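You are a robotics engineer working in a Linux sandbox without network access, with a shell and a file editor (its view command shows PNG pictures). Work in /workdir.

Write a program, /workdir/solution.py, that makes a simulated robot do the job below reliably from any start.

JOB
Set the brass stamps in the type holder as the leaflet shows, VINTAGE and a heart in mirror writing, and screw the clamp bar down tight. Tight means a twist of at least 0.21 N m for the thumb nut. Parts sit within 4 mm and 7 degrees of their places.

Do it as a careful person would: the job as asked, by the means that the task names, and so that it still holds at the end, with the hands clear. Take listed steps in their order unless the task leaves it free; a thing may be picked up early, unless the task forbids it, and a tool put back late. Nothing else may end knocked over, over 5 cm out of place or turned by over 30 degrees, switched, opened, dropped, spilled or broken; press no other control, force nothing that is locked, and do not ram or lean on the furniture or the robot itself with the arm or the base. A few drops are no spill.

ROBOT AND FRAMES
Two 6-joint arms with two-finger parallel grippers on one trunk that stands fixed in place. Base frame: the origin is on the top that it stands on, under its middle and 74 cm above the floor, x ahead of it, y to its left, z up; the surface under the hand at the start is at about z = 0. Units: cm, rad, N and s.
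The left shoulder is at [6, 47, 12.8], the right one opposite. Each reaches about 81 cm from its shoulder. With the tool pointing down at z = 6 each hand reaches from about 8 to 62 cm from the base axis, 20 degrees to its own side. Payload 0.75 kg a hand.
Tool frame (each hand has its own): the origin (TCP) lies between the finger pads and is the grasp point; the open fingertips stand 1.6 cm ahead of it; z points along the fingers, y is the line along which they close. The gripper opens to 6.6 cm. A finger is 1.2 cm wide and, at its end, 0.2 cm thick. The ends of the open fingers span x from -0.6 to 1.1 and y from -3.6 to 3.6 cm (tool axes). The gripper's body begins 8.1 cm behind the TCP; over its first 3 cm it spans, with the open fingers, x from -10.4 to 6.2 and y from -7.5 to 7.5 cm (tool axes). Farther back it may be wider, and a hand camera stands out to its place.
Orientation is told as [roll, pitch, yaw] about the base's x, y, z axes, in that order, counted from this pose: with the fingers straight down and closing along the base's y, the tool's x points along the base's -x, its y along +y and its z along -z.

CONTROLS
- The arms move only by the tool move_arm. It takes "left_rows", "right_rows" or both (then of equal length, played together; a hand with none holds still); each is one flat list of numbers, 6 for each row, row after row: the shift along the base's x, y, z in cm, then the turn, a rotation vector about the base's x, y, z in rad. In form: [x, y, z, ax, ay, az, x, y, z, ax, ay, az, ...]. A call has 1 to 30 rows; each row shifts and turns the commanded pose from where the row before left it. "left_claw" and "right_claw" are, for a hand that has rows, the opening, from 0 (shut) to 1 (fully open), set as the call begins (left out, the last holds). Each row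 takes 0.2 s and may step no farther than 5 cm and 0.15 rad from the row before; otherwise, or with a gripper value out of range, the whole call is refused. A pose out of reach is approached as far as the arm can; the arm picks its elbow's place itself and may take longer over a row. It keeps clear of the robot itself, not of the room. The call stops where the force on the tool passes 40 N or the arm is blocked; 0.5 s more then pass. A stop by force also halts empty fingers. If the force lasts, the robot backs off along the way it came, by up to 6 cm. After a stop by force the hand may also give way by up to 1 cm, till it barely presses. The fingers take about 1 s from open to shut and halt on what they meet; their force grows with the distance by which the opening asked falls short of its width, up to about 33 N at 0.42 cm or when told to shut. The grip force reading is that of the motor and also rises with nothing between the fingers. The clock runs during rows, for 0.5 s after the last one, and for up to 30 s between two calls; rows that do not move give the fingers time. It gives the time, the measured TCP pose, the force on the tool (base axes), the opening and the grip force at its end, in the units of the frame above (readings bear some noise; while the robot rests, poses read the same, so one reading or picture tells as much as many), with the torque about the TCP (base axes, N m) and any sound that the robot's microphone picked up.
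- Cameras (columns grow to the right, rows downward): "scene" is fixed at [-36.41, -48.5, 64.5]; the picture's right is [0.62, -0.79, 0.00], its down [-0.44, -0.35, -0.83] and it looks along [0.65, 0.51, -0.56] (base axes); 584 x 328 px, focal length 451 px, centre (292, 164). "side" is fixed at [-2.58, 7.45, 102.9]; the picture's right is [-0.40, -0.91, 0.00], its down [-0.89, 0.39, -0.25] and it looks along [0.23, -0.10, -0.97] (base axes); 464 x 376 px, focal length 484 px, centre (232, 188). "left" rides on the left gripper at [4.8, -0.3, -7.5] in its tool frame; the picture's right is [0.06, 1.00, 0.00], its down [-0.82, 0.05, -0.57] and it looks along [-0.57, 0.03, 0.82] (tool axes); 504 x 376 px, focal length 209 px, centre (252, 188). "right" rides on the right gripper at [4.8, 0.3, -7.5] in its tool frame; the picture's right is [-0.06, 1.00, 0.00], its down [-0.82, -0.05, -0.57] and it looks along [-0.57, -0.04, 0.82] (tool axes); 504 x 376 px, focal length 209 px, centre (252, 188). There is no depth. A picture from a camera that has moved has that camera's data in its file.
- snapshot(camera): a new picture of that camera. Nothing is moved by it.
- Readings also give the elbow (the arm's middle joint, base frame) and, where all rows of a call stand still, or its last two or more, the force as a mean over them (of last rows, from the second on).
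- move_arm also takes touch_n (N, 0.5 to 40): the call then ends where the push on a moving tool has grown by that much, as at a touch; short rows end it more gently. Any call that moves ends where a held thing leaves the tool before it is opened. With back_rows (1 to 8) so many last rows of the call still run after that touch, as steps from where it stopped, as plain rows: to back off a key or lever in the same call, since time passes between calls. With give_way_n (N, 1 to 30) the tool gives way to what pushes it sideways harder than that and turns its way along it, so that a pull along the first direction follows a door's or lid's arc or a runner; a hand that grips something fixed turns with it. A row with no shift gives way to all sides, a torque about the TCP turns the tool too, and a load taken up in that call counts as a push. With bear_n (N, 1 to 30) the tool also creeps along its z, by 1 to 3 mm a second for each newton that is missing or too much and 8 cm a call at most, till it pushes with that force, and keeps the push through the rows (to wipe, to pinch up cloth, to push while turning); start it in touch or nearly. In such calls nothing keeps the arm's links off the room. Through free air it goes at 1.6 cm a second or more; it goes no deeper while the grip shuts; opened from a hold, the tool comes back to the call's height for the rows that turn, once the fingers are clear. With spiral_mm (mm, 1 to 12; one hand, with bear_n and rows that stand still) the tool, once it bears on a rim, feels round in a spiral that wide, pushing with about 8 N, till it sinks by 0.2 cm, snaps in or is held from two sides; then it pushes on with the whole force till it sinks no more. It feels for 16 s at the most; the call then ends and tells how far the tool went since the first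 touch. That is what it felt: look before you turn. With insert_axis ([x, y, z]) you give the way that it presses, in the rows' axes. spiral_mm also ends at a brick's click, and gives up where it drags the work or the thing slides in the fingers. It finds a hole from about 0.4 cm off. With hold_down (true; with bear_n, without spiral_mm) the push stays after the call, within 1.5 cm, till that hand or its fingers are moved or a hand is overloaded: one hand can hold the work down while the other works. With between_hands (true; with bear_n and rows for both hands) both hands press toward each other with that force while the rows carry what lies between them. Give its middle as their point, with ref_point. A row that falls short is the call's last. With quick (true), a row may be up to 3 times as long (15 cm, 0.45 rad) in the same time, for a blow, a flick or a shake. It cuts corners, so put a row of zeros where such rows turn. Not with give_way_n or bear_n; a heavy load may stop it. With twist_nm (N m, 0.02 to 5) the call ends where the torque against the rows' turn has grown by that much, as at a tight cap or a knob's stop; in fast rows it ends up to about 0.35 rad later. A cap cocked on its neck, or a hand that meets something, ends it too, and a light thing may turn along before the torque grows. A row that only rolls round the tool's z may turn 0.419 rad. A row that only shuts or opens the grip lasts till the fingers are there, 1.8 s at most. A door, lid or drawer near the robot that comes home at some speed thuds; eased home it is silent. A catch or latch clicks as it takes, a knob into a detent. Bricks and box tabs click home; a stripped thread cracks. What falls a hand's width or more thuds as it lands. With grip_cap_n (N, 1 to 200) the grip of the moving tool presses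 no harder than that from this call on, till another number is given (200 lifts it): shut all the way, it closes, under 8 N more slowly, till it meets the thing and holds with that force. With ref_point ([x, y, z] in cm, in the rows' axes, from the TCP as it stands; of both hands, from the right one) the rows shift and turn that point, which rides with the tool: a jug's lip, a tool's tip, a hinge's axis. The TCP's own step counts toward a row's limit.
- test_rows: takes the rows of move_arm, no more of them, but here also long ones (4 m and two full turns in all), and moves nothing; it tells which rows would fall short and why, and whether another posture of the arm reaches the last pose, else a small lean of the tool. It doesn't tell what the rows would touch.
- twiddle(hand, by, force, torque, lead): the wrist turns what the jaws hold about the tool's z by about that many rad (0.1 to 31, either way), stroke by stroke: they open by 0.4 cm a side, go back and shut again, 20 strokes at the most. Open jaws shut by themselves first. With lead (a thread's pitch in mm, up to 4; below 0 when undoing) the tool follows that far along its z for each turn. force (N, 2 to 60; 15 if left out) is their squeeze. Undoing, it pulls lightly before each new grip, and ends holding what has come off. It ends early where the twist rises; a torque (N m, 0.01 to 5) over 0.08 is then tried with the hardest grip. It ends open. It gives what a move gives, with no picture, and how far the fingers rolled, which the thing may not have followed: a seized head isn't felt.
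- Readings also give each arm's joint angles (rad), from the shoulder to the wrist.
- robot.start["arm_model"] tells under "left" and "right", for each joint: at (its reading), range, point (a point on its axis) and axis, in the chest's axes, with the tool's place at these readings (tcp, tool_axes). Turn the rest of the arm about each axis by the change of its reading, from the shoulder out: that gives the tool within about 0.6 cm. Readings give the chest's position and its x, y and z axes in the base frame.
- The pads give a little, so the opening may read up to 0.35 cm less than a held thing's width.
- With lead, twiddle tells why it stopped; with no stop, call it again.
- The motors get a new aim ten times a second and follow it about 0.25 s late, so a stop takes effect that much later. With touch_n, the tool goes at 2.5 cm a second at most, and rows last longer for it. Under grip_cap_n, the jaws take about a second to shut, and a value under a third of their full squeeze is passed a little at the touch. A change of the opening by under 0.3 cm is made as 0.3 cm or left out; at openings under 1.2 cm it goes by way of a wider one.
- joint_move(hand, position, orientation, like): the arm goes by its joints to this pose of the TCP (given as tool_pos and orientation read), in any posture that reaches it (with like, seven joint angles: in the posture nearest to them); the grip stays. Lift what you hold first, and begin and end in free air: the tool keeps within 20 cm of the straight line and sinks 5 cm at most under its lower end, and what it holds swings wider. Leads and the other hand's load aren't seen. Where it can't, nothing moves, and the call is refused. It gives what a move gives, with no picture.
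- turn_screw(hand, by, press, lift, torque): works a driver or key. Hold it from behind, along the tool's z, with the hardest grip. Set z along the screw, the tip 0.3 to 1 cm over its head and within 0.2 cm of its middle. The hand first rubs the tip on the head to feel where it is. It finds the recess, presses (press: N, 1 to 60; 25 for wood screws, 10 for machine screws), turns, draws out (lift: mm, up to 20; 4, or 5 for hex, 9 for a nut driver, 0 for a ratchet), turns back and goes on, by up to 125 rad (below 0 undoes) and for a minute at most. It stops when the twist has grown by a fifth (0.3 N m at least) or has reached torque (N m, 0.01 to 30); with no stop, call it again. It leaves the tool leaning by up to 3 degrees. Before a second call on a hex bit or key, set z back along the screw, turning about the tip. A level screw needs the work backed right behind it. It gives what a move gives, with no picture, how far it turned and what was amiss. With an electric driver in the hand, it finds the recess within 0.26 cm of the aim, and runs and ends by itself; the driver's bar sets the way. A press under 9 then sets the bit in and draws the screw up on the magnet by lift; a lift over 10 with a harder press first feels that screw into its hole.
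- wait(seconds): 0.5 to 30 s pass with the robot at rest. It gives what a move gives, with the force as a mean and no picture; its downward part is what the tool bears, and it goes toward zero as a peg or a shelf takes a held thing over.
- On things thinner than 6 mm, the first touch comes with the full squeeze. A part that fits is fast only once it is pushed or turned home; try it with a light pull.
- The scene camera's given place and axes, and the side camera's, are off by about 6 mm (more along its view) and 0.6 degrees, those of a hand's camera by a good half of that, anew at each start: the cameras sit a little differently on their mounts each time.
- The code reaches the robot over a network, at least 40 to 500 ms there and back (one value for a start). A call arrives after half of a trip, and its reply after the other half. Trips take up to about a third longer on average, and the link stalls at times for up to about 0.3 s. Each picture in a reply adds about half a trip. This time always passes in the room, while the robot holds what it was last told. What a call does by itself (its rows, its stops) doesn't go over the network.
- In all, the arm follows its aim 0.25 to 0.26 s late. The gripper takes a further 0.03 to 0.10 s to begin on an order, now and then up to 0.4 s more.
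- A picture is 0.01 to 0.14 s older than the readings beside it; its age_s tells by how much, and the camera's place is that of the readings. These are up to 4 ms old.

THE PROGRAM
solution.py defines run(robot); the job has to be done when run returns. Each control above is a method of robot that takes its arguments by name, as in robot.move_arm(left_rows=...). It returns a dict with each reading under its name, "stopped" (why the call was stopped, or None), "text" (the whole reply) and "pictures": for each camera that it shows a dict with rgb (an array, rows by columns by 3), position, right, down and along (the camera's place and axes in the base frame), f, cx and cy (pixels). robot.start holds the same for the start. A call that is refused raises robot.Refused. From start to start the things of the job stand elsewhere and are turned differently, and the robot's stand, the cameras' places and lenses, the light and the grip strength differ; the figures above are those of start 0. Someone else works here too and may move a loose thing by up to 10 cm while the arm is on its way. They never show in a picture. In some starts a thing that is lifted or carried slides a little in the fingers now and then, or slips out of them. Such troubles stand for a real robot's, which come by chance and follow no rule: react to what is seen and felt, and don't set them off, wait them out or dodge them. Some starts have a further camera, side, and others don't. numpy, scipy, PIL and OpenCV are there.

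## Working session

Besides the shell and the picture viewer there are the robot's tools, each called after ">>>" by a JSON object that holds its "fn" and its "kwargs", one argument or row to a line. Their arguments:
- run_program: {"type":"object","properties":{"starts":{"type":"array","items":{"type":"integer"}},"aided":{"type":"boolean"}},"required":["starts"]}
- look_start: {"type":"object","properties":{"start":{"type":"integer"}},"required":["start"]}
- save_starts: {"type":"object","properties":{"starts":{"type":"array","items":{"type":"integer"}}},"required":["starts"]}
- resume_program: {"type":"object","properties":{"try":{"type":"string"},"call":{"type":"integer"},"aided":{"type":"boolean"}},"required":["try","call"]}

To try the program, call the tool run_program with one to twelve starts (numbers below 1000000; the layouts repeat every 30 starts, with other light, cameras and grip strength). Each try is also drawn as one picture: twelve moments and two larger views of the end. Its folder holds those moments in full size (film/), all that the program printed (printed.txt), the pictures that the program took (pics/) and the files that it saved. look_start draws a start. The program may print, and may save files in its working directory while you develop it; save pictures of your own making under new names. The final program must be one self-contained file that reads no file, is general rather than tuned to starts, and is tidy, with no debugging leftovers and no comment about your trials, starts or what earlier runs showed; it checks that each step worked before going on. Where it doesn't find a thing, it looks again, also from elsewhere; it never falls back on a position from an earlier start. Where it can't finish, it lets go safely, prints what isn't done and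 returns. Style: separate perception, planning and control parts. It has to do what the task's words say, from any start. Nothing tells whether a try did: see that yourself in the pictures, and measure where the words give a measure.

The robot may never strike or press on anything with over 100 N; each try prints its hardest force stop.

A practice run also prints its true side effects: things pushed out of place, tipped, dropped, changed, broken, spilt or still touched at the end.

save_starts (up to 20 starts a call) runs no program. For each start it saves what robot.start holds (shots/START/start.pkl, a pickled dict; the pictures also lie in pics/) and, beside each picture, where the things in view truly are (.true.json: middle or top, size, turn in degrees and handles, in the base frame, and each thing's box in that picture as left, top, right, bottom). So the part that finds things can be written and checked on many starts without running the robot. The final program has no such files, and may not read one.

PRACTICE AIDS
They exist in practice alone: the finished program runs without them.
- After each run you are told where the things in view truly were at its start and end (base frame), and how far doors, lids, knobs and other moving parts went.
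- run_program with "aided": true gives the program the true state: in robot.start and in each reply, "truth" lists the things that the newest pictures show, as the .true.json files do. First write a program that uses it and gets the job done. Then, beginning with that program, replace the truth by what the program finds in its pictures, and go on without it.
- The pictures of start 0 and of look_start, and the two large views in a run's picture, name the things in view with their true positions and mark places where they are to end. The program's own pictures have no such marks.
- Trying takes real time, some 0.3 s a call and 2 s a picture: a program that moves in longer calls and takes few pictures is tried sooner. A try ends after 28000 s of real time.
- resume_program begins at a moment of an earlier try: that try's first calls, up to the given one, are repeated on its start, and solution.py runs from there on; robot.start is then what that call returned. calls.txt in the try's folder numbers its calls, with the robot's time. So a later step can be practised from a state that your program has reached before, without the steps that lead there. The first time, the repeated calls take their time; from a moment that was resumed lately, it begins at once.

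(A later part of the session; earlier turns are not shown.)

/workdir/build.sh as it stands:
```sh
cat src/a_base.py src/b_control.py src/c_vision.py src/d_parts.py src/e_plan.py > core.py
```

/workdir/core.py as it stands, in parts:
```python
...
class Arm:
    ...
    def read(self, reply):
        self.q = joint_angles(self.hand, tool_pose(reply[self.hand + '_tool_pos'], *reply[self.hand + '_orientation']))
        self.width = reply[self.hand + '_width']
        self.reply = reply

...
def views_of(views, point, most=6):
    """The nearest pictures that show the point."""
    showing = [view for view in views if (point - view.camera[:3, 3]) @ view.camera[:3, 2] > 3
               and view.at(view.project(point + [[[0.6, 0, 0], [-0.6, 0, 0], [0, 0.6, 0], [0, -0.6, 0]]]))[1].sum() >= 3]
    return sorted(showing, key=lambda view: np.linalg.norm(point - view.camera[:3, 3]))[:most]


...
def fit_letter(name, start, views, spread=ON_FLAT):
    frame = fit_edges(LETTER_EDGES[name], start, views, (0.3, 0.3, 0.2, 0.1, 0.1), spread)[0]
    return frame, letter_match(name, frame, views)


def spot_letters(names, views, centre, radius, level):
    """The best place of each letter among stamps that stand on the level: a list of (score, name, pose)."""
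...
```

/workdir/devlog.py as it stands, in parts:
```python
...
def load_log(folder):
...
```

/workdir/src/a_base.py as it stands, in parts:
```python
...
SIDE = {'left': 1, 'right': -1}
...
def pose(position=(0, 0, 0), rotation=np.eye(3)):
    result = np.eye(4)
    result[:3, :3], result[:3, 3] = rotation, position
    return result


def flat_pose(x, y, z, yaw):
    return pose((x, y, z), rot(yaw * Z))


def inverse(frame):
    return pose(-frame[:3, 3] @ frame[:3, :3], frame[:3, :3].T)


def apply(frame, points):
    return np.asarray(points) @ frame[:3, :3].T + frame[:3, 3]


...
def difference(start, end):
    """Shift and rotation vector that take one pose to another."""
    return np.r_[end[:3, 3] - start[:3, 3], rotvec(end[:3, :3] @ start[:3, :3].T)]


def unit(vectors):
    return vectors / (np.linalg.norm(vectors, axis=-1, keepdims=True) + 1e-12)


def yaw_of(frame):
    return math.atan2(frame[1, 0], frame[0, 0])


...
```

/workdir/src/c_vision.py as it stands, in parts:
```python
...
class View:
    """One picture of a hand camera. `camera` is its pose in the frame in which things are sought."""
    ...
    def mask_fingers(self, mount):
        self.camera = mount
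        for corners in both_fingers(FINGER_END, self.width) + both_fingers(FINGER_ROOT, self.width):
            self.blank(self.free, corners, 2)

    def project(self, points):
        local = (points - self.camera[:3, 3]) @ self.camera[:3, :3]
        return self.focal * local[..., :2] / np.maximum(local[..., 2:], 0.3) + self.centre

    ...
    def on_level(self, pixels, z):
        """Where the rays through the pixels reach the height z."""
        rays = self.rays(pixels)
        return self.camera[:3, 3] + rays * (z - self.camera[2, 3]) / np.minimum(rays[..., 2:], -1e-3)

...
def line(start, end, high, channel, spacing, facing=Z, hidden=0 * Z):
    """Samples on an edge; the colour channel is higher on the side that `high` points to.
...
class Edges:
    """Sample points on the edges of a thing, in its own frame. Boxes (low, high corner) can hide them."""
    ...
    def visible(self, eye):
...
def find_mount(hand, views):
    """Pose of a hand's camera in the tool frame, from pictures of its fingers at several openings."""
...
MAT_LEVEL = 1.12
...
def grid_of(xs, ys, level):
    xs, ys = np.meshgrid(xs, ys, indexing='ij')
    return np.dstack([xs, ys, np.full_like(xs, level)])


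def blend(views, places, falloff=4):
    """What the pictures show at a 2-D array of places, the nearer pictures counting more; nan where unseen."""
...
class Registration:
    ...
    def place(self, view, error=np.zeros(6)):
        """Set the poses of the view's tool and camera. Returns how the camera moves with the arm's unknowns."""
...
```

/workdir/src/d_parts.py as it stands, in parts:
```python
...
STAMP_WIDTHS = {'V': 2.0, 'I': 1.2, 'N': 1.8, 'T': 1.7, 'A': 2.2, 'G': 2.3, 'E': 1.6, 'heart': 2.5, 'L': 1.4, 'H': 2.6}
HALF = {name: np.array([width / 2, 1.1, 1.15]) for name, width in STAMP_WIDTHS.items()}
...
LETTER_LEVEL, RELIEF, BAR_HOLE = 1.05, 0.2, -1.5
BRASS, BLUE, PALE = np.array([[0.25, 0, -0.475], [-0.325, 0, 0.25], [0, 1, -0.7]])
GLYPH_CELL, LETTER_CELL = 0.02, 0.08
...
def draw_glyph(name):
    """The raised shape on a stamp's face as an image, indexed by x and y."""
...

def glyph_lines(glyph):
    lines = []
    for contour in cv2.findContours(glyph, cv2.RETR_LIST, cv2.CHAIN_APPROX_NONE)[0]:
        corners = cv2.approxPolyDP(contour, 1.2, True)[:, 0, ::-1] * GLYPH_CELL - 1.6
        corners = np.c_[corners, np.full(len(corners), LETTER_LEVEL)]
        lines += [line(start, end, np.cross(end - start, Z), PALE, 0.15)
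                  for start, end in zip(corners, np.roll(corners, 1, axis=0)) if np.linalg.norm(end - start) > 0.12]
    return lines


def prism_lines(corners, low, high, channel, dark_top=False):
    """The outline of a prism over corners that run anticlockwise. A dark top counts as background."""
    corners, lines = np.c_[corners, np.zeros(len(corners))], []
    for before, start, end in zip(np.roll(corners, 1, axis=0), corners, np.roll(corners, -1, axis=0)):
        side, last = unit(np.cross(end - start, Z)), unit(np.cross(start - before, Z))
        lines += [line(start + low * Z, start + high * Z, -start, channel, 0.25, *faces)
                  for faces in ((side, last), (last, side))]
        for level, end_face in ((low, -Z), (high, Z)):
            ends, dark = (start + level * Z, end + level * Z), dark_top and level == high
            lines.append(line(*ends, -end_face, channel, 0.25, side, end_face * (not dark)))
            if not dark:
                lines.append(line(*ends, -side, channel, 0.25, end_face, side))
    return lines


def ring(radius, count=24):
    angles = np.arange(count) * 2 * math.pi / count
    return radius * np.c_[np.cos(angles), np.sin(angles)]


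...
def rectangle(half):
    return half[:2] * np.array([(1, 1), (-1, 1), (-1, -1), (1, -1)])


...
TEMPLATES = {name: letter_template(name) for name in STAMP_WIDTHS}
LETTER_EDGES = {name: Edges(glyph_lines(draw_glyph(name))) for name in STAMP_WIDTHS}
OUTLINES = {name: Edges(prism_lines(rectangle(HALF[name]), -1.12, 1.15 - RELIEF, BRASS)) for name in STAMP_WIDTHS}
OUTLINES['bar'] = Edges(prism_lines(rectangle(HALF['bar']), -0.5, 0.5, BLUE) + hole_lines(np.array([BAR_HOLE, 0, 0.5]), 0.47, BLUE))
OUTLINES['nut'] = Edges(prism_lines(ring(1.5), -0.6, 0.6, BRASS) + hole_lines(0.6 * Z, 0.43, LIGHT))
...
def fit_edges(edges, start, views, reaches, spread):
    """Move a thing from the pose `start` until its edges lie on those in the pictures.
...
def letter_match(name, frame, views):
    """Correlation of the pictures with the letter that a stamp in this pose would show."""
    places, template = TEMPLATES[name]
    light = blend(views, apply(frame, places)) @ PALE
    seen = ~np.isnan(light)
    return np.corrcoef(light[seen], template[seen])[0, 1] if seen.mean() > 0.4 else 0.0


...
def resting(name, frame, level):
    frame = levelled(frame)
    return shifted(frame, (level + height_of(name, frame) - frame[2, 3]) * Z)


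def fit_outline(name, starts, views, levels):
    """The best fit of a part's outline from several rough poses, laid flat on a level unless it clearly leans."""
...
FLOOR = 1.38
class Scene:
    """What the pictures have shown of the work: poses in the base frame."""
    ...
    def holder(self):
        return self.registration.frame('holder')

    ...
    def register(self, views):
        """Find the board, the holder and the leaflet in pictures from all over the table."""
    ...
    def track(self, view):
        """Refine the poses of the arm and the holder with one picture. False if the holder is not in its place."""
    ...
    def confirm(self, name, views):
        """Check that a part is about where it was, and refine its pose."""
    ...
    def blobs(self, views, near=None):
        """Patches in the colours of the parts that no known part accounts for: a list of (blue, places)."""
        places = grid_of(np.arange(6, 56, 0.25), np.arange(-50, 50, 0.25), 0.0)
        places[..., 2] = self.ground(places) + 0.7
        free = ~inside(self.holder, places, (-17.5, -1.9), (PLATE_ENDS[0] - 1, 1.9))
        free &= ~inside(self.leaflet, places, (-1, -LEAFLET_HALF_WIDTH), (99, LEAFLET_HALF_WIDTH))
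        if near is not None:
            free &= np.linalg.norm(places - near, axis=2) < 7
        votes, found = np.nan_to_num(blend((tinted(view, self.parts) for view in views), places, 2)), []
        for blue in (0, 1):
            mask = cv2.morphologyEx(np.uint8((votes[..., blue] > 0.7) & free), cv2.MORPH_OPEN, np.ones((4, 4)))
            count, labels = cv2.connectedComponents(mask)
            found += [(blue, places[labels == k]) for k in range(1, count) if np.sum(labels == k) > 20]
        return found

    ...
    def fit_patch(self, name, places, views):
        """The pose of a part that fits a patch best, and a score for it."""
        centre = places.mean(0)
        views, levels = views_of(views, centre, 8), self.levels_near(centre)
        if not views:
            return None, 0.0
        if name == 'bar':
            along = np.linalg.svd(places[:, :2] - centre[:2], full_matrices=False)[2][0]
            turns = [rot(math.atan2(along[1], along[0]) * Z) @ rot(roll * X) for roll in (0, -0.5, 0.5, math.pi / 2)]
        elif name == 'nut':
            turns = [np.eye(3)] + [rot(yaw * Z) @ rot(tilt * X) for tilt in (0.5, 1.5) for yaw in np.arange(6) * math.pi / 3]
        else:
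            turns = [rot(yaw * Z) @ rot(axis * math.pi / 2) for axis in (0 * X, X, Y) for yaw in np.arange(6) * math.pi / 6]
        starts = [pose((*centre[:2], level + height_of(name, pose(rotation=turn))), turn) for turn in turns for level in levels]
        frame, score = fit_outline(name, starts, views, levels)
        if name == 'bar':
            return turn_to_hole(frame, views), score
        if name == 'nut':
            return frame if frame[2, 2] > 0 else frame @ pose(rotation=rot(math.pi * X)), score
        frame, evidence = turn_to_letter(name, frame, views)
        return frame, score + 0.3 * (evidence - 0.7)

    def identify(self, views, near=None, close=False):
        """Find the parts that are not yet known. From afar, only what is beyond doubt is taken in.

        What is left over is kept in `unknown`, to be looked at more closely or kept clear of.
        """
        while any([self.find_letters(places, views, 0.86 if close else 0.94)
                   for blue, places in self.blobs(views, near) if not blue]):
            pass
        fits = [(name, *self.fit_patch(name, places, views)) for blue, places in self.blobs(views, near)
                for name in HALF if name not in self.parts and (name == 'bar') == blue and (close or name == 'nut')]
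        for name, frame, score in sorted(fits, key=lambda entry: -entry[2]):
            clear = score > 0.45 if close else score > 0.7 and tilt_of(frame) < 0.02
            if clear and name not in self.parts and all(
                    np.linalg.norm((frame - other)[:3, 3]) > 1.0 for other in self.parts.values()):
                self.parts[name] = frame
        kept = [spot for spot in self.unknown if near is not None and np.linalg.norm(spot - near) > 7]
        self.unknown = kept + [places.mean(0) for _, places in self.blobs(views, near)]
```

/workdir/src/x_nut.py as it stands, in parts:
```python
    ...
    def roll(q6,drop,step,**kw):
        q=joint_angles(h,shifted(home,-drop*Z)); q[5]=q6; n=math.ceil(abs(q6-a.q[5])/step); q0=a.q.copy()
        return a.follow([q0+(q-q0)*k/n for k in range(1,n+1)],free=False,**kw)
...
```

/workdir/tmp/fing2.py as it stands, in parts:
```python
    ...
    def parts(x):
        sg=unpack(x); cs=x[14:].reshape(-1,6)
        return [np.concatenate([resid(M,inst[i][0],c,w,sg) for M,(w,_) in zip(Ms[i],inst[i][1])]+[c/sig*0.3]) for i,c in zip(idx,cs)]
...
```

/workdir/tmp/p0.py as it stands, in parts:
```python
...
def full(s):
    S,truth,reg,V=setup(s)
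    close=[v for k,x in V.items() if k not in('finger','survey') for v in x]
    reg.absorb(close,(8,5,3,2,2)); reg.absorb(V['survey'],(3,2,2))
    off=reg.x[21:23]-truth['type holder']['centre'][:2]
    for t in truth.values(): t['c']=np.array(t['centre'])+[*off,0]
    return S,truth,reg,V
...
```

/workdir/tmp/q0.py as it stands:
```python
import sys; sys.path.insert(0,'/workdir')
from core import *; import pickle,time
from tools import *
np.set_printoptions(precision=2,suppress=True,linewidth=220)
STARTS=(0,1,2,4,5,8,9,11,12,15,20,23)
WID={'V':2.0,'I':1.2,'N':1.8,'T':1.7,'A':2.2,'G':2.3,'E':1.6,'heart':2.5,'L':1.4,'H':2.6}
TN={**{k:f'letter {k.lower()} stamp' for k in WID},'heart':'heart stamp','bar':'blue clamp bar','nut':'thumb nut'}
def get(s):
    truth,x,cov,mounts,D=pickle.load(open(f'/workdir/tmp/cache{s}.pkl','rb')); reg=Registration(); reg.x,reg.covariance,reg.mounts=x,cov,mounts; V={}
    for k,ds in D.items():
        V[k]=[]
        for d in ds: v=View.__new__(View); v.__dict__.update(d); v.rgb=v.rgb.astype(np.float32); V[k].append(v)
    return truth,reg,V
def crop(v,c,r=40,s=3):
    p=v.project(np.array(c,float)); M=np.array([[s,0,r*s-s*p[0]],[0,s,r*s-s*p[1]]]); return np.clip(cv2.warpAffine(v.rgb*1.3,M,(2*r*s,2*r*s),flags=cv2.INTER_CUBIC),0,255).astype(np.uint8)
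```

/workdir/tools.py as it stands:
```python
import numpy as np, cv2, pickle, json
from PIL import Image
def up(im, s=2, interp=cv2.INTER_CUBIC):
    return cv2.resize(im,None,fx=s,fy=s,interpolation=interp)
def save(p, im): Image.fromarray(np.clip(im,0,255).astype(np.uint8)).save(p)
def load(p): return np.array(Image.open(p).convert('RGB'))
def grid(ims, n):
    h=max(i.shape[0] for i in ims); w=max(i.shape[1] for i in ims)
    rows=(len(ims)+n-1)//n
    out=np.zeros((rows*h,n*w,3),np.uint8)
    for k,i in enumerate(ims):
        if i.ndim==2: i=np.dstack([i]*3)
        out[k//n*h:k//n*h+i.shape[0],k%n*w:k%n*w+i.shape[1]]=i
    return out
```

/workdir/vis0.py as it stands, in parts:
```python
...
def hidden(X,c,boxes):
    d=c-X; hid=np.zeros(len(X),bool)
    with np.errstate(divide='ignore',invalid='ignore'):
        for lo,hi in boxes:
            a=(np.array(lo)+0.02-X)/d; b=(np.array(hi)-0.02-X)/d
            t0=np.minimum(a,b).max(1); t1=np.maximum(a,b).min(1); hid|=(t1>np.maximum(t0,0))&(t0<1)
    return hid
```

```bash
cd /workdir && python - <<'EOF'
s=open('src/d_parts.py').read()
s=s.replace("votes[..., blue] > 0.7","votes[..., blue] > 0.52")
s=s.replace('''        frame, score = fit_outline(name, starts, views, levels)
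''','''        if name == 'bar':
            starts = [start @ pose(shift * X) for start in starts for shift in (-1, 0, 1)]
        frame, score = fit_outline(name, starts, views, levels)
''')
s=s.replace('''        self.unknown = kept + [places.mean(0) for _, places in self.blobs(views, near)]
''','''        patches = sorted((places for _, places in self.blobs(views, near)), key=len, reverse=True)
        self.unknown = kept + [places.mean(0) for places in patches] if len(self.parts) < len(HALF) else []
''')
open('src/d_parts.py','w').write(s)
EOF
sh build.sh; python tmp/q5.py | grep -v "^     . .* 90 \[" | sed 's/support.*unsure//'; cat > tmp/q7.py <<'EOF'
import sys; sys.path.insert(0,'/workdir/tmp')
from q0 import *
from devlog import *
S,L,_=load_log('runs/008_start19'); snaps=[(note,e) for name,kw,e,note in L if name=='snapshot']
mk=lambda note,e:View(e['pictures'][note[1]],note[1],note[2],note[3])
sc=Scene(); reg=sc.registration
for h in SIDE: reg.mounts[h]=find_mount(h,[mk(n,e) for n,e in snaps if n[0]=='finger' and n[1]==h])
sv=[mk(n,e) for n,e in snaps if n[0]=='survey']
for v in sv: v.mask_fingers(reg.mounts[v.hand])
print(sc.register(sv)); sc.identify(sv); sc.identify(sv,close=True); print(list(sc.parts))
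ims=[]
for note,e in snaps:
    tag=note[0].split()
    if len(tag)<2: continue
    v=mk(note,e); v.mask_fingers(reg.mounts[v.hand]); v.rgb*=sc.gains[v.hand]; n=tag[1]
    if tag[0] in('pre','relayed'):
        if tag[0]=='relayed': del sc.parts[n]; ok=sc.track(v); sc.identify([v],v.on_level([252,188],1),True); print('relayed',n,n in sc.parts); continue
        ok=sc.track(v); b=sc.parts[n]; print(note[0],ok,sc.confirm(n,[v]),difference(b,sc.parts[n])*10); continue
    if tag[0]=='set':
        ok=sc.track(v); F=v.tool; G=sc.holder@last; sc.parts[n]=G; c=sc.confirm(n,[v]); t={t['name']:t for t in e['truth']}
        tp=lambda n:flat_pose(*t[n]['centre'],np.radians(t[n]['yaw'])); R=inverse(tp('type holder'))@tp(TN[n]); Q=inverse(sc.holder)@sc.parts[n]
        print('   set',ok,c,Q[:3,3],np.degrees(yaw_of(Q)).round(1),'true',R[:2,3],np.degrees(yaw_of(R)).round(1)); continue
    if tag[0] in('over','low'): ok=sc.track(v)
    else: reg.place(v)
    if tag[0]=='around': continue
    if tag[0]=='closed':
        held=inverse(v.tool)@sc.parts[n]; held[1,3]=0; held[:3,:3]=np.round(held[:3,:3]) if n!='nut' else np.diag([-1,1,-1.]); print('   geometric',held[:3,3])
    last=inverse(sc.holder)@v.tool@held
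    v.camera=inverse(v.tool)@v.camera; sp=(.5,.02,.5,.02,.15,.02)
    F,sup=fit_edges(LETTER_EDGES[n] if n in WID else OUTLINES[n],held,[v],(.3,.3,.2,.1,.1),sp)
    print('   %-7s'%tag[0],difference(held,F)*[10,10,10,57,57,57],'%.2f'%sup, '%.2f'%letter_match(n,F,[v]) if n in WID else '')
    if tag[0]=='low':
        c=F[:3,3]; im=crop(v,c,60,2); p0=v.project(c); E=LETTER_EDGES[n] if n in WID else OUTLINES[n]
        for p in v.project(apply(F,E.points[E.visible(apply(inverse(F),v.camera[:3,3]))])): cv2.circle(im,tuple(((p-p0)*2+120).round().astype(int)),0,(255,0,0),-1)
        ims.append(im)
save('tmp/a.png',up(grid(ims,5),1.5))
EOF
python tmp/q7.py
```

```text
0 True leaflet [0.49 0.17]  ['bar', 'nut'] 3 2.3s SPURIOUS [10.12 29.38  1.82] missing [] [] 1.3s
1 True leaflet [0.35 0.06]  ['T', 'A', 'bar', 'nut'] 4 2.4s missing [] [] 2.6s
2 True leaflet [-0.03 -0.15]  ['I', 'N', 'T', 'A', 'bar', 'nut'] 6 2.7s missing [] [] 3.8s
     A [-0.63  0.19 -1.15] 0.5967237601516899 0.001060327749029619 0 [ 0. -0.  1.]
     I [-0.17  0.   -0.1 ] 2.275797177619552 89.9987762132838 0 [ 1.   -0.05  0.  ]
4 True leaflet [ 0.13 -0.15]  ['I', 'bar'] 2 1.6s missing [] [] 1.0s
5 True leaflet [0.52 0.38]  ['I', 'N', 'bar'] 3 2.1s missing [] [] 1.3s
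8 True leaflet [0.54 0.23]  ['N', 'A', 'H', 'bar', 'nut'] 9 4.2s SPURIOUS [20.38 12.    1.82] SPURIOUS [48.62  2.25  0.7 ] SPURIOUS [48.62 10.5   0.7 ] SPURIOUS [ 35.52 -38.48   1.63] missing [] [] 3.3s
9 True leaflet [0.38 0.4 ]  ['T', 'A', 'G', 'bar', 'nut'] 6 2.5s SPURIOUS [ 15.88 -25.88   1.82] missing [] [] 1.4s
11 True leaflet [0.3  0.09]  ['T', 'A', 'H', 'bar', 'nut'] 5 2.7s missing [] [] 3.2s
12 True leaflet [ 0.07 -0.07]  ['V', 'E', 'L', 'bar'] 6 3.7s SPURIOUS [42.62  4.25  1.82] SPURIOUS [42.62  6.12  1.82] missing [] [] 1.5s
15 True leaflet [0.34 0.1 ]  ['I', 'A', 'bar'] 3 2.3s missing [] [] 1.5s
20 True leaflet [0.1  0.02]  ['I', 'T', 'A', 'bar'] 5 3.1s SPURIOUS [ 20.62 -19.38   1.82] missing [] [] 3.5s
23 True leaflet [0.92 0.43]  ['A', 'G', 'bar'] 5 3.9s SPURIOUS [15.96 16.17  1.82] SPURIOUS [ 28.   -38.62   1.82] missing [] [] 1.4s
True
['N', 'A', 'I', 'E', 'G', 'heart', 'H', 'V', 'L', 'T', 'nut', 'bar']
pre V True True [-1.77  0.1   0.01 -0.    0.    0.12]
   geometric [0.3 0.  1.4]
   closed  [-0.38 -0.06 -1.37 -0.06  2.12 -0.42] 0.82 0.86
   held    [-0.22 -0.05 -2.14 -0.31  0.03 -0.16] 0.75 0.75
relayed V True
pre V True True [ 0.09  0.33  0.   -0.    0.   -0.01]
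   geometric [0.22 0.   1.54]
   closed  [ 1.32 -0.08 -1.19 -0.2   0.09 -0.33] 0.93 0.97
   held    [ 1.4  -0.09 -1.24 -0.31  0.36 -0.33] 0.91 0.97
   over    [ 3.53 -0.05 -4.74 -0.45 -1.73 -0.07] 0.87 0.97
   low     [ 3.37 -0.04 -4.65 -0.31 -2.4  -0.13] 0.85 0.97
   slid    [ 3.25 -0.04 -4.46 -0.17 -2.64 -0.22] 0.82 0.95
   set True True [14.18  0.02  2.42] 0.7 true [13.9  0. ] 0.0
pre I True True [ 0.11  0.4   0.   -0.    0.    0.05]
   geometric [-0.06  0.    1.59]
   closed  [ 0.68 -0.04 -1.54 -0.16 -9.06  0.12] 0.85 0.89
   held    [  0.06  -0.01  -1.21  -0.19 -11.09   0.24] 0.84 0.85
   over    [ 0.57 -0.03 -1.38 -0.11 -8.39  0.  ] 0.86 0.96
   low     [ 0.46 -0.02 -1.55 -0.14 -9.99  0.02] 0.88 0.96
   slid    [  0.28  -0.02  -1.54  -0.17 -10.73   0.07] 0.89 0.97
   set True True [12.29  0.03  2.67] -0.7 true [12.1  0. ] 0.0
pre N True True [0.03 1.1  0.01 0.   0.   0.03]
   geometric [0.14 0.   1.42]
   closed  [-0.2  -0.06 -2.06 -0.33 -4.46 -0.45] 0.81 0.96
   held    [-0.25 -0.09 -1.96 -0.58 -4.14 -0.23] 0.79 0.97
   over    [-0.45 -0.05 -2.01 -0.78 -5.21  0.04] 0.72 0.91
   low     [-0.31 -0.08 -1.85 -0.61 -4.14 -0.1 ] 0.76 0.93
   slid    [-1.11 -0.09 -0.21 -0.34 -1.46  0.04] 0.89 0.94
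   set True True [10.69  0.04  2.57] -179.6 true [10.7  0. ] 0.0
pre T True True [-1.05  0.29  0.    0.   -0.   -0.03]
   geometric [0.29 0.   1.51]
   closed  [ 1.43  0.02 -1.39  0.19 -4.23 -0.71] 0.82 0.96
   held    [ 1.8  -0.04 -0.76  0.1   1.04 -0.65] 0.83 0.94
relayed T True
pre T True True [-0.06 -0.07  0.    0.    0.   -0.01]
   geometric [0.14 0.   1.57]
   closed  [ 0.14 -0.1  -2.29 -0.41 -0.4  -0.22] 0.83 0.97
   held    [ 0.11 -0.09 -2.33 -0.43 -0.81 -0.23] 0.83 0.97
   over    [-0.48 -0.06 -2.55 -0.5  -6.75 -0.31] 0.84 0.87
   low     [-0.51 -0.06 -2.56 -0.48 -6.85 -0.45] 0.85 0.89
   slid    [ 0.34 -0.1  -2.16 -0.38  1.53 -0.19] 0.87 0.93
   set True True [8.82 0.   2.63] -0.9 true [8.9 0. ] 0.0
pre A True True [ 0.45  1.42 -0.    0.    0.    0.05]
   geometric [0.16 0.   1.59]
   closed  [-0.07 -0.05  1.59 -0.08  0.35  0.11] 0.91 0.86
   held    [-0.17 -0.09  1.74 -0.28  0.09  0.01] 0.89 0.82
   over    [ 0.22  0.04 -0.35  0.31 -6.39  0.25] 0.86 0.86
   low     [ 0.37  0.04 -0.53  0.35 -6.23  0.17] 0.86 0.94
   slid    [ 0.71  0.06 -0.84  0.36 -5.77  0.07] 0.88 0.95
   set True True [7.13 0.01 2.61] 0.3 true [7.1 0. ] 0.0
pre G True True [-1.11  0.29 -0.01 -0.    0.    0.18]
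   geometric [0.31 0.   1.63]
   closed  [-1.14 -0.07  0.47 -0.38 -2.95  0.2 ] 0.93 0.95
   held    [-1.04 -0.06  0.45 -0.47 -2.51  0.24] 0.92 0.93
   over    [-1.84 -0.07  1.06 -0.37 -5.3  -0.02] 0.90 0.91
   low     [-1.38 -0.05  0.81 -0.35 -3.76  0.03] 0.93 0.93
   slid    [-1.75 -0.06  1.06 -0.38 -4.9  -0.01] 0.93 0.96
   set True True [ 4.87 -0.02  2.64] -0.9 true [4.9 0. ] 0.0
pre E True True [-0.68  0.74  0.   -0.    0.   -0.01]
   geometric [-0.09  0.    1.51]
   closed  [ 0.56 -0.01 -0.9   0.13 -4.37 -0.28] 0.91 0.94
   held    [ 0.61 -0.02 -1.01  0.08 -4.48 -0.43] 0.92 0.96
   over    [ 0.79 -0.   -1.17  0.05 -4.34 -0.45] 0.91 0.91
   low     [ 0.56 -0.01 -1.06  0.14 -4.88 -0.34] 0.91 0.91
   slid    [ 0.52 -0.02 -1.06  0.17 -5.11 -0.34] 0.92 0.95
   set True True [2.92 0.03 2.64] 0.6 true [2.9 0. ] 1.0
pre heart True True [-1.63 -0.46 -0.    0.    0.    0.25]
   geometric [0.28 0.   1.17]
   closed  [ 0.22 -0.11  0.07 -0.34 -1.95 -0.04] 0.91 0.98
   held    [ 0.58 -0.08 -0.25 -0.15 -0.66  0.34] 0.92 0.98
   over    [ 0.2  -0.11  0.13 -0.25 -1.94 -0.01] 0.90 0.97
   low     [ 0.18 -0.12  0.17 -0.26 -1.89 -0.08] 0.90 0.96
   slid    [ 0.41 -0.08 -0.07 -0.13 -0.8   0.32] 0.92 0.98
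   set True True [ 0.9  -0.01  2.7 ] 0.2 true [0.9 0. ] 0.0
pre bar True True [-1.43  0.47  0.01 -0.   -0.   -0.01]
   geometric [-0.35  0.    1.18]
   closed  [ 0.22  0.08 -0.92  0.03  0.96 -0.54] 0.80 
   held    [ 0.11  0.08 -0.31  0.12  0.1  -0.49] 0.88 
   over    [-0.    0.08 -0.19  0.2  -0.37 -0.5 ] 0.89 
   low     [ 0.05  0.07 -0.15  0.57 -0.79 -0.5 ] 0.82 
   down    [ 0.08 -0.05 -0.47 -0.05  1.12 -0.11] 0.63 
   set True True [-3.97  0.01  1.9 ] 0.4 true [-4.  0.] 0.0
pre nut True True [-0.52 -0.24 -0.03  0.    0.   -0.09]
   geometric [0.09 0.   0.96]
   closed  [-1.2   0.03  1.63 -0.05  1.8  -0.14] 0.81 
   held    [-1.33 -0.01  1.5  -0.2   6.08 -0.  ] 0.69 
   over    [-1.37  0.01  1.51 -0.08  5.56  0.05] 0.69 
   low     [-1.47  0.04  1.97 -0.05  1.93  0.11] 0.90 
   down    [-1.34  0.05  2.04 -0.18  1.7   0.06] 0.91 
```

View /workdir/tmp/a.png

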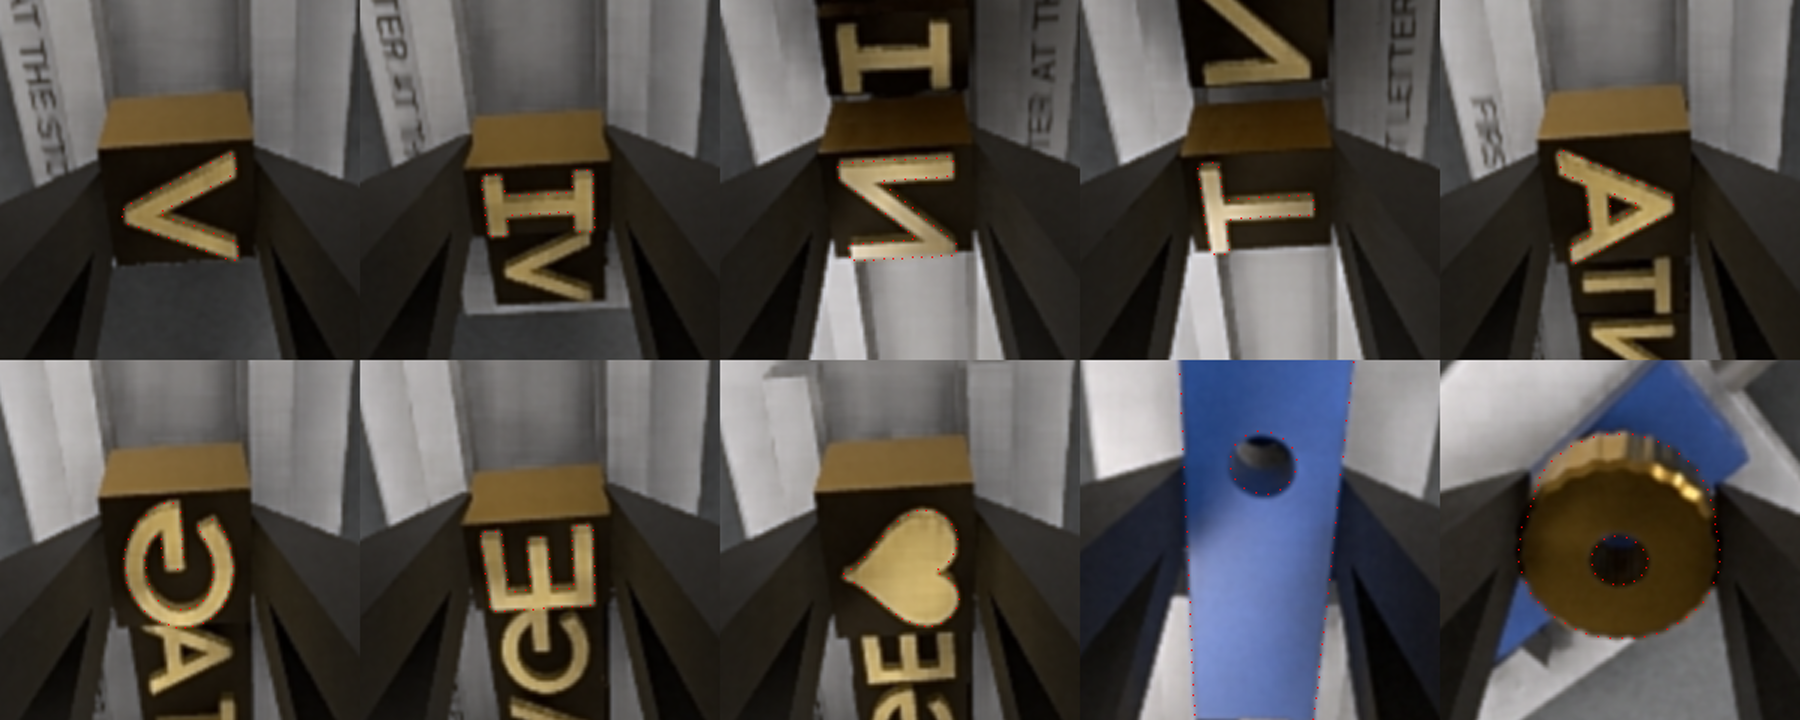

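```bash
cd /workdir && python - <<'EOF'
s=open('src/d_parts.py').read()
old=s[s.index('def glyph_lines'):s.index('def prism_lines')]
new='''def glyph_lines(glyph):
    """The upper rim of a raised shape; it is sharp only where the wall under it is hidden."""
    lines = []
    for contour in cv2.findContours(glyph, cv2.RETR_LIST, cv2.CHAIN_APPROX_NONE)[0]:
        corners = cv2.approxPolyDP(contour, 1.2, True)[:, 0, ::-1] * GLYPH_CELL - 1.6
        corners = np.c_[corners, np.full(len(corners), 1.15)]
        for start, end in zip(corners, np.roll(corners, 1, axis=0)):
            if np.linalg.norm(end - start) > 0.12:
                inward = unit(np.cross(end - start, Z))
                lines.append(line(start, end, inward, PALE, 0.15, Z, -inward - 0.1 * Z))
    return lines


'''
s=s.replace(old,new)
s=s.replace("LETTER_EDGES = {name: Edges(glyph_lines(draw_glyph(name))) for name in STAMP_WIDTHS}","""LETTER_EDGES = {name: Edges(glyph_lines(draw_glyph(name))) for name in STAMP_WIDTHS}
STAMP_EDGES = {name: Edges(glyph_lines(draw_glyph(name)) + prism_lines(rectangle(HALF[name]), -1.07, 1.15 - RELIEF, BRASS, True))
               for name in STAMP_WIDTHS}""")
open('src/d_parts.py','w').write(s)
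s=open('tmp/q7.py').read()
s=s.replace("last=inverse(sc.holder)@v.tool@held","last=resting(n,v.tool@held,MAT_LEVEL+FLOOR); last=inverse(sc.holder)@last")
s=s.replace("    F,sup=fit_edges(LETTER_EDGES[n] if n in WID else OUTLINES[n],held,[v],(.3,.3,.2,.1,.1),sp)\n","    F0=fit_edges(LETTER_EDGES[n] if n in WID else OUTLINES[n],held,[v],(.3,.3,.2,.1,.1),sp)[0]\n    F,sup=fit_edges(STAMP_EDGES[n] if n in WID else OUTLINES[n],held,[v],(.3,.3,.2,.1,.1),sp)\n")
s=s.replace("difference(held,F)*[10,10,10,57,57,57]","(difference(held,F0)*[10,10,10,57,57,57])[[0,2,4]],(difference(held,F)*[10,10,10,57,57,57])[[0,2,4]]").replace("E=LETTER_EDGES[n]","E=STAMP_EDGES[n]")
open('tmp/q7.py','w').write(s)
EOF
sh build.sh; python tmp/q7.py | grep -v "^pre\|geometric\|relayed\|slid"
```

```text
True
['N', 'A', 'I', 'E', 'G', 'H', 'V', 'L', 'nut', 'heart', 'T', 'bar']
   closed  [-0.45 -0.65  1.98] [-0.88 -0.42  0.45] 0.81 0.86
   held    [-0.62 -0.46  1.51] [-0.74 -0.83 -0.33] 0.80 0.77
   closed  [ 2.05 -1.82 -0.45] [ 1.96 -1.82 -0.95] 0.86 0.93
   held    [ 1.87 -1.5  -0.49] [ 1.9  -1.72 -1.  ] 0.86 0.93
   over    [ 2.2  -1.9   0.07] [ 2.15 -2.2  -1.69] 0.89 0.93
   low     [ 2.26 -2.04  0.01] [ 2.53 -3.1  -2.38] 0.79 0.94
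   set True True [14.1   0.02  2.53] 0.6 true [13.9  0. ] 0.0
   closed  [ 1.79 -0.53  1.98] [ 1.06 -0.3  -1.28] 0.80 0.88
   held    [ 1.51 -0.36  1.29] [ 0.96 -0.21 -1.29] 0.77 0.86
   over    [ 1.64 -0.47  1.51] [1.11 0.27 1.33] 0.79 0.93
   low     [ 1.81 -0.54  2.15] [ 1.21 -0.65 -1.67] 0.80 0.94
   set True True [12.32  0.03  2.53] -0.6 true [12.1  0. ] 0.0
   closed  [-0.65 -0.4  -1.65] [-0.39 -0.44  0.19] 0.90 0.91
   held    [-0.83 -0.11 -1.73] [-0.5  -0.28  0.24] 0.89 0.90
   over    [-0.69 -0.13 -1.24] [-0.6  -0.05  0.13] 0.81 0.84
   low     [-0.85  0.08 -1.38] [-0.37 -0.39 -0.16] 0.75 0.84
   set True True [10.73  0.03  2.53] -179.8 true [10.7  0. ] 0.0
   closed  [ 1.45  0.02 -0.42] [ 0.89  0.72 -1.2 ] 0.84 0.93
   held    [ 1.53 -0.03 -0.13] [ 0.91  0.66 -1.26] 0.84 0.93
   closed  [-0.15 -1.22 -0.38] [-0.23 -1.38 -1.39] 0.85 0.93
   held    [-0.11 -1.27 -0.29] [-0.38 -1.13 -1.18] 0.87 0.94
   over    [-0.02 -1.27  0.14] [-0.07 -1.68 -1.86] 0.87 0.89
   low     [-0.14 -1.2  -0.29] [-0.63 -0.63 -0.7 ] 0.91 0.91
   set True True [ 8.83 -0.    2.53] -0.7 true [8.9 0. ] 0.0
   closed  [ 0.41  1.05 -0.38] [ 0.89 -0.11 -1.77] 0.84 0.84
   held    [ 0.49  0.91 -0.41] [ 0.89 -0.16 -1.98] 0.85 0.78
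   over    [-0.06  1.36 -1.68] [ 1.52 -1.32 -2.9 ] 0.92 0.82
   low     [-0.05  1.26 -1.95] [ 1.27 -1.08 -3.18] 0.80 0.89
   set True True [7.13 0.   2.53] 0.9 true [7.1 0. ] 0.0
   closed  [-1.12  1.23 -0.43] [-0.83  0.87 -0.21] 0.69 0.92
   held    [-1.12  1.34 -0.2 ] [-0.81  0.83 -0.34] 0.86 0.91
   over    [-1.34  1.5  -0.83] [-0.16 -0.34 -2.81] 0.87 0.84
   low     [-1.11  1.41  0.05] [-0.15 -0.27 -2.49] 0.84 0.86
   set True True [ 4.89 -0.03  2.53] -1.0 true [4.9 0. ] 0.0
   closed  [1.07 0.01 4.18] [ 0.14  0.3  -2.27] 0.74 0.86
   held    [ 1.07 -0.05  4.08] [ 0.13  0.24 -2.58] 0.85 0.88
   over    [ 1.17 -0.11  4.42] [ 0.43 -0.46 -4.2 ] 0.93 0.80
   low     [ 1.02 -0.09  3.85] [ 0.55 -0.62 -3.72] 0.92 0.83
   set True True [2.94 0.03 2.53] 0.3 true [2.9 0. ] 1.0
   closed  [-0.01  1.4   2.1 ] [ 0.06  0.76 -0.82] 0.82 0.96
   held    [-0.06  1.43  1.83] [ 0.04  0.75 -0.98] 0.84 0.96
   over    [-0.04  1.51  2.2 ] [ 0.41  0.22 -2.79] 0.86 0.92
   low     [0.05 1.41 2.41] [ 0.56 -0.02 -2.57] 0.78 0.92
   set True True [ 0.93 -0.02  2.53] 0.6 true [0.9 0. ] 0.0
   closed  [ 0.22 -0.92  0.96] [ 0.22 -0.92  0.96] 0.80 
   held    [ 0.11 -0.31  0.1 ] [ 0.11 -0.31  0.1 ] 0.88 
   over    [-0.   -0.19 -0.37] [-0.   -0.19 -0.37] 0.89 
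   low     [ 0.05 -0.15 -0.79] [ 0.05 -0.15 -0.79] 0.82 
   down    [ 0.08 -0.47  1.12] [ 0.08 -0.47  1.12] 0.63 
   set True True [-3.96  0.01  1.88] 0.4 true [-4.  0.] 0.0
   closed  [-1.2   1.63  1.8 ] [-1.2   1.63  1.8 ] 0.81 
   held    [-1.33  1.5   6.08] [-1.33  1.5   6.08] 0.69 
   over    [-1.37  1.51  5.56] [-1.37  1.51  5.56] 0.69 
   low     [-1.47  1.97  1.93] [-1.47  1.97  1.93] 0.90 
   down    [-1.34  2.04  1.7 ] [-1.34  2.04  1.7 ] 0.91 
```

View /workdir/tmp/a.png

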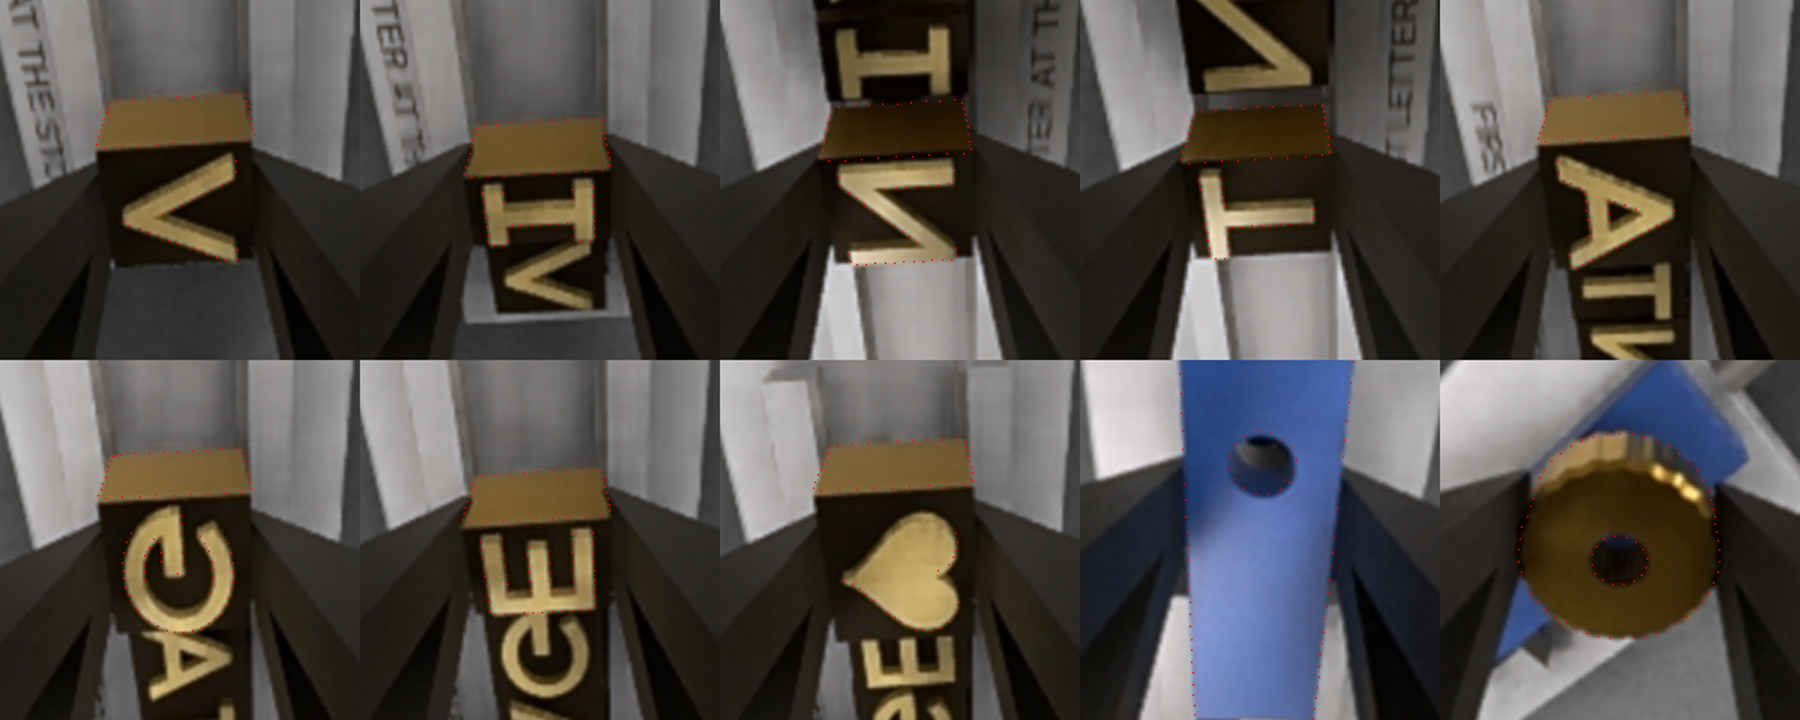

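```bash
cd /workdir && cat > tmp/q3.py <<'EOF'
import sys; sys.path.insert(0,'/workdir/tmp')
from q0 import *
cases=[]
for s in STARTS:
    truth,reg,V=get(s)
    for n in WID:
        t=truth[TN[n]]; level=MAT_LEVEL if t['c'][2]>2 else 0
        if (s,n) in ((2,'G'),(4,'V'),(12,'G')): continue
        for kind,vs in (('far',views_of(V['survey'],t['c'])),('near',views_of(V[TN[n]][:1],t['c']))):
            if not vs: continue
            c=sorted(spot_letters(list(WID),vs,t['c']+[.3,-.2,0],2.6,level),key=lambda e:-e[0])
            f={m:fit_letter(m,F,vs) for sc,m,F in c[:5]}
            cases.append((s,n,kind,t['tilt'],{m:e[1] for m,e in f.items()},(np.degrees(yaw_of(f[n][0]))-t['yaw']+90)%180-90 if n in f else 0))
for kind in ('far','near'):
    C=[c for c in cases if c[2]==kind]
    tr=np.array([c[4].get(c[1],0) for c in C if not c[3]]); fa=np.array([max(v for m,v in c[4].items() if m!=c[1]) for c in C if not c[3]]); ly=[max(c[4].values()) for c in C if c[3]]
    print(kind,'true pct',np.percentile(tr,[0,2,10,50]),'false',np.percentile(fa,[50,90,100]),'margin',np.percentile(tr-fa,[0,2,10,50]),'lying',np.round(max(ly),2),'yaw',np.percentile([abs(c[5]) for c in C if not c[3]],[50,90,100]))
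EOF
python tmp/q3.py
```

```text
far true pct [0.82 0.85 0.91 0.96] false [0.81 0.89 0.92] margin [0.02 0.03 0.06 0.13] lying 0.77 yaw [0.46 1.44 6.88]
near true pct [0.91 0.93 0.95 0.98] false [0.83 0.91 0.93] margin [0.03 0.04 0.07 0.15] lying 0.76 yaw [0.38 1.07 3.9 ]
```

```bash
cd /workdir && python - <<'EOF'
s=open('src/d_parts.py').read()
old=s[s.index('def glyph_lines'):s.index('def prism_lines')]
new='''def glyph_lines(glyph, sharp):
    """The outline of a raised shape: half way up its wall, or only the sharp upper rim where the wall is hidden."""
    lines = []
    for contour in cv2.findContours(glyph, cv2.RETR_LIST, cv2.CHAIN_APPROX_NONE)[0]:
        corners = cv2.approxPolyDP(contour, 1.2, True)[:, 0, ::-1] * GLYPH_CELL - 1.6
        corners = np.c_[corners, np.full(len(corners), LETTER_LEVEL + sharp * RELIEF / 2)]
        for start, end in zip(corners, np.roll(corners, 1, axis=0)):
            if np.linalg.norm(end - start) > 0.12:
                inward = unit(np.cross(end - start, Z))
                lines.append(line(start, end, inward, PALE, 0.15, Z, sharp * (-inward - 0.1 * Z)))
    return lines


'''
s=s.replace(old,new)
old=s[s.index('LETTER_EDGES = '):s.index('OUTLINES = {')]
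s=s.replace(old,'''LETTER_EDGES, LETTER_RIMS = ({name: Edges(glyph_lines(draw_glyph(name), sharp)) for name in STAMP_WIDTHS}
                             for sharp in (False, True))
''')
old=s[s.index('def prism_lines'):s.index('def ring(')]
new='''def prism_lines(corners, low, high, channel):
    """The outline of a prism over corners that run anticlockwise."""
    corners, lines = np.c_[corners, np.zeros(len(corners))], []
    for before, start, end in zip(np.roll(corners, 1, axis=0), corners, np.roll(corners, -1, axis=0)):
        side, last = unit(np.cross(end - start, Z)), unit(np.cross(start - before, Z))
        for one, other, faces in ((start + low * Z, start + high * Z, (side, last)),
                                  (start + low * Z, end + low * Z, (side, -Z)), (start + high * Z, end + high * Z, (side, Z))):
            lines += [line(one, other, -sum(faces), channel, 0.25, *order) for order in (faces, faces[::-1])]
    return lines


'''
s=s.replace(old,new)
open('src/d_parts.py','w').write(s)
EOF
sh build.sh; cat > tmp/q6.py <<'EOF'
import sys; sys.path.insert(0,'/workdir/tmp')
from q0 import *
ims=[]
truth,reg,V=get(0)
for z in (0.,3.):
    P=grid_of(np.arange(30,-15,-.1),np.arange(70,-70,-.1),z); im=np.nan_to_num(blend([v for v in V['survey']],P,6)).clip(0,255).astype(np.uint8)
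    im[::50,::4]=(255,0,0); im[::4,::50]=(255,0,0); im[300,:]=(0,255,0); im[:,700]=(0,255,0); ims.append(im)
save('tmp/a.png',grid(ims+[up(load('start0/pics/000_side.png'),1.2)],1))
EOF
python tmp/q6.py; python tmp/q5.py | grep -v "^     . .* 90 \[" | sed 's/support.*unsure//;s/SPURIOUS \[[^]]*\]/S/g'
```

```text
0 True leaflet [0.49 0.17]  ['bar', 'nut'] 3 2.2s S missing [] [] 1.2s
1 True leaflet [0.35 0.06]  ['T', 'A', 'bar', 'nut'] 4 2.3s missing [] [] 2.6s
2 True leaflet [-0.03 -0.15]  ['I', 'N', 'T', 'A', 'bar', 'nut'] 6 2.6s missing [] [] 3.8s
     A [-0.63  0.19 -1.15] 0.5967237601516899 0.001060327749029619 0 [ 0. -0.  1.]
     I [-0.17  0.   -0.1 ] 2.275797177619552 89.9987762132838 0 [ 1.   -0.05  0.  ]
4 True leaflet [ 0.13 -0.15]  ['I', 'bar'] 2 1.6s missing [] [] 1.0s
5 True leaflet [0.52 0.38]  ['I', 'N', 'bar'] 3 2.1s missing [] [] 1.3s
8 True leaflet [0.54 0.23]  ['N', 'A', 'H', 'bar', 'nut'] 9 4.1s S S S S missing [] [] 3.2s
9 True leaflet [0.38 0.4 ]  ['T', 'A', 'G', 'bar', 'nut'] 6 2.6s S missing [] [] 1.4s
11 True leaflet [0.3  0.09]  ['T', 'A', 'H', 'bar', 'nut'] 5 2.6s missing [] [] 3.1s
12 True leaflet [ 0.07 -0.07]  ['V', 'E', 'L', 'bar'] 6 3.7s S S missing [] [] 1.4s
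15 True leaflet [0.34 0.1 ]  ['I', 'A', 'bar'] 3 2.0s missing [] [] 1.3s
20 True leaflet [0.1  0.02]  ['I', 'T', 'A', 'bar'] 5 3.0s S missing [] [] 3.2s
23 True leaflet [0.92 0.43]  ['A', 'G', 'bar'] 5 3.6s S S missing [] [] 1.3s
```

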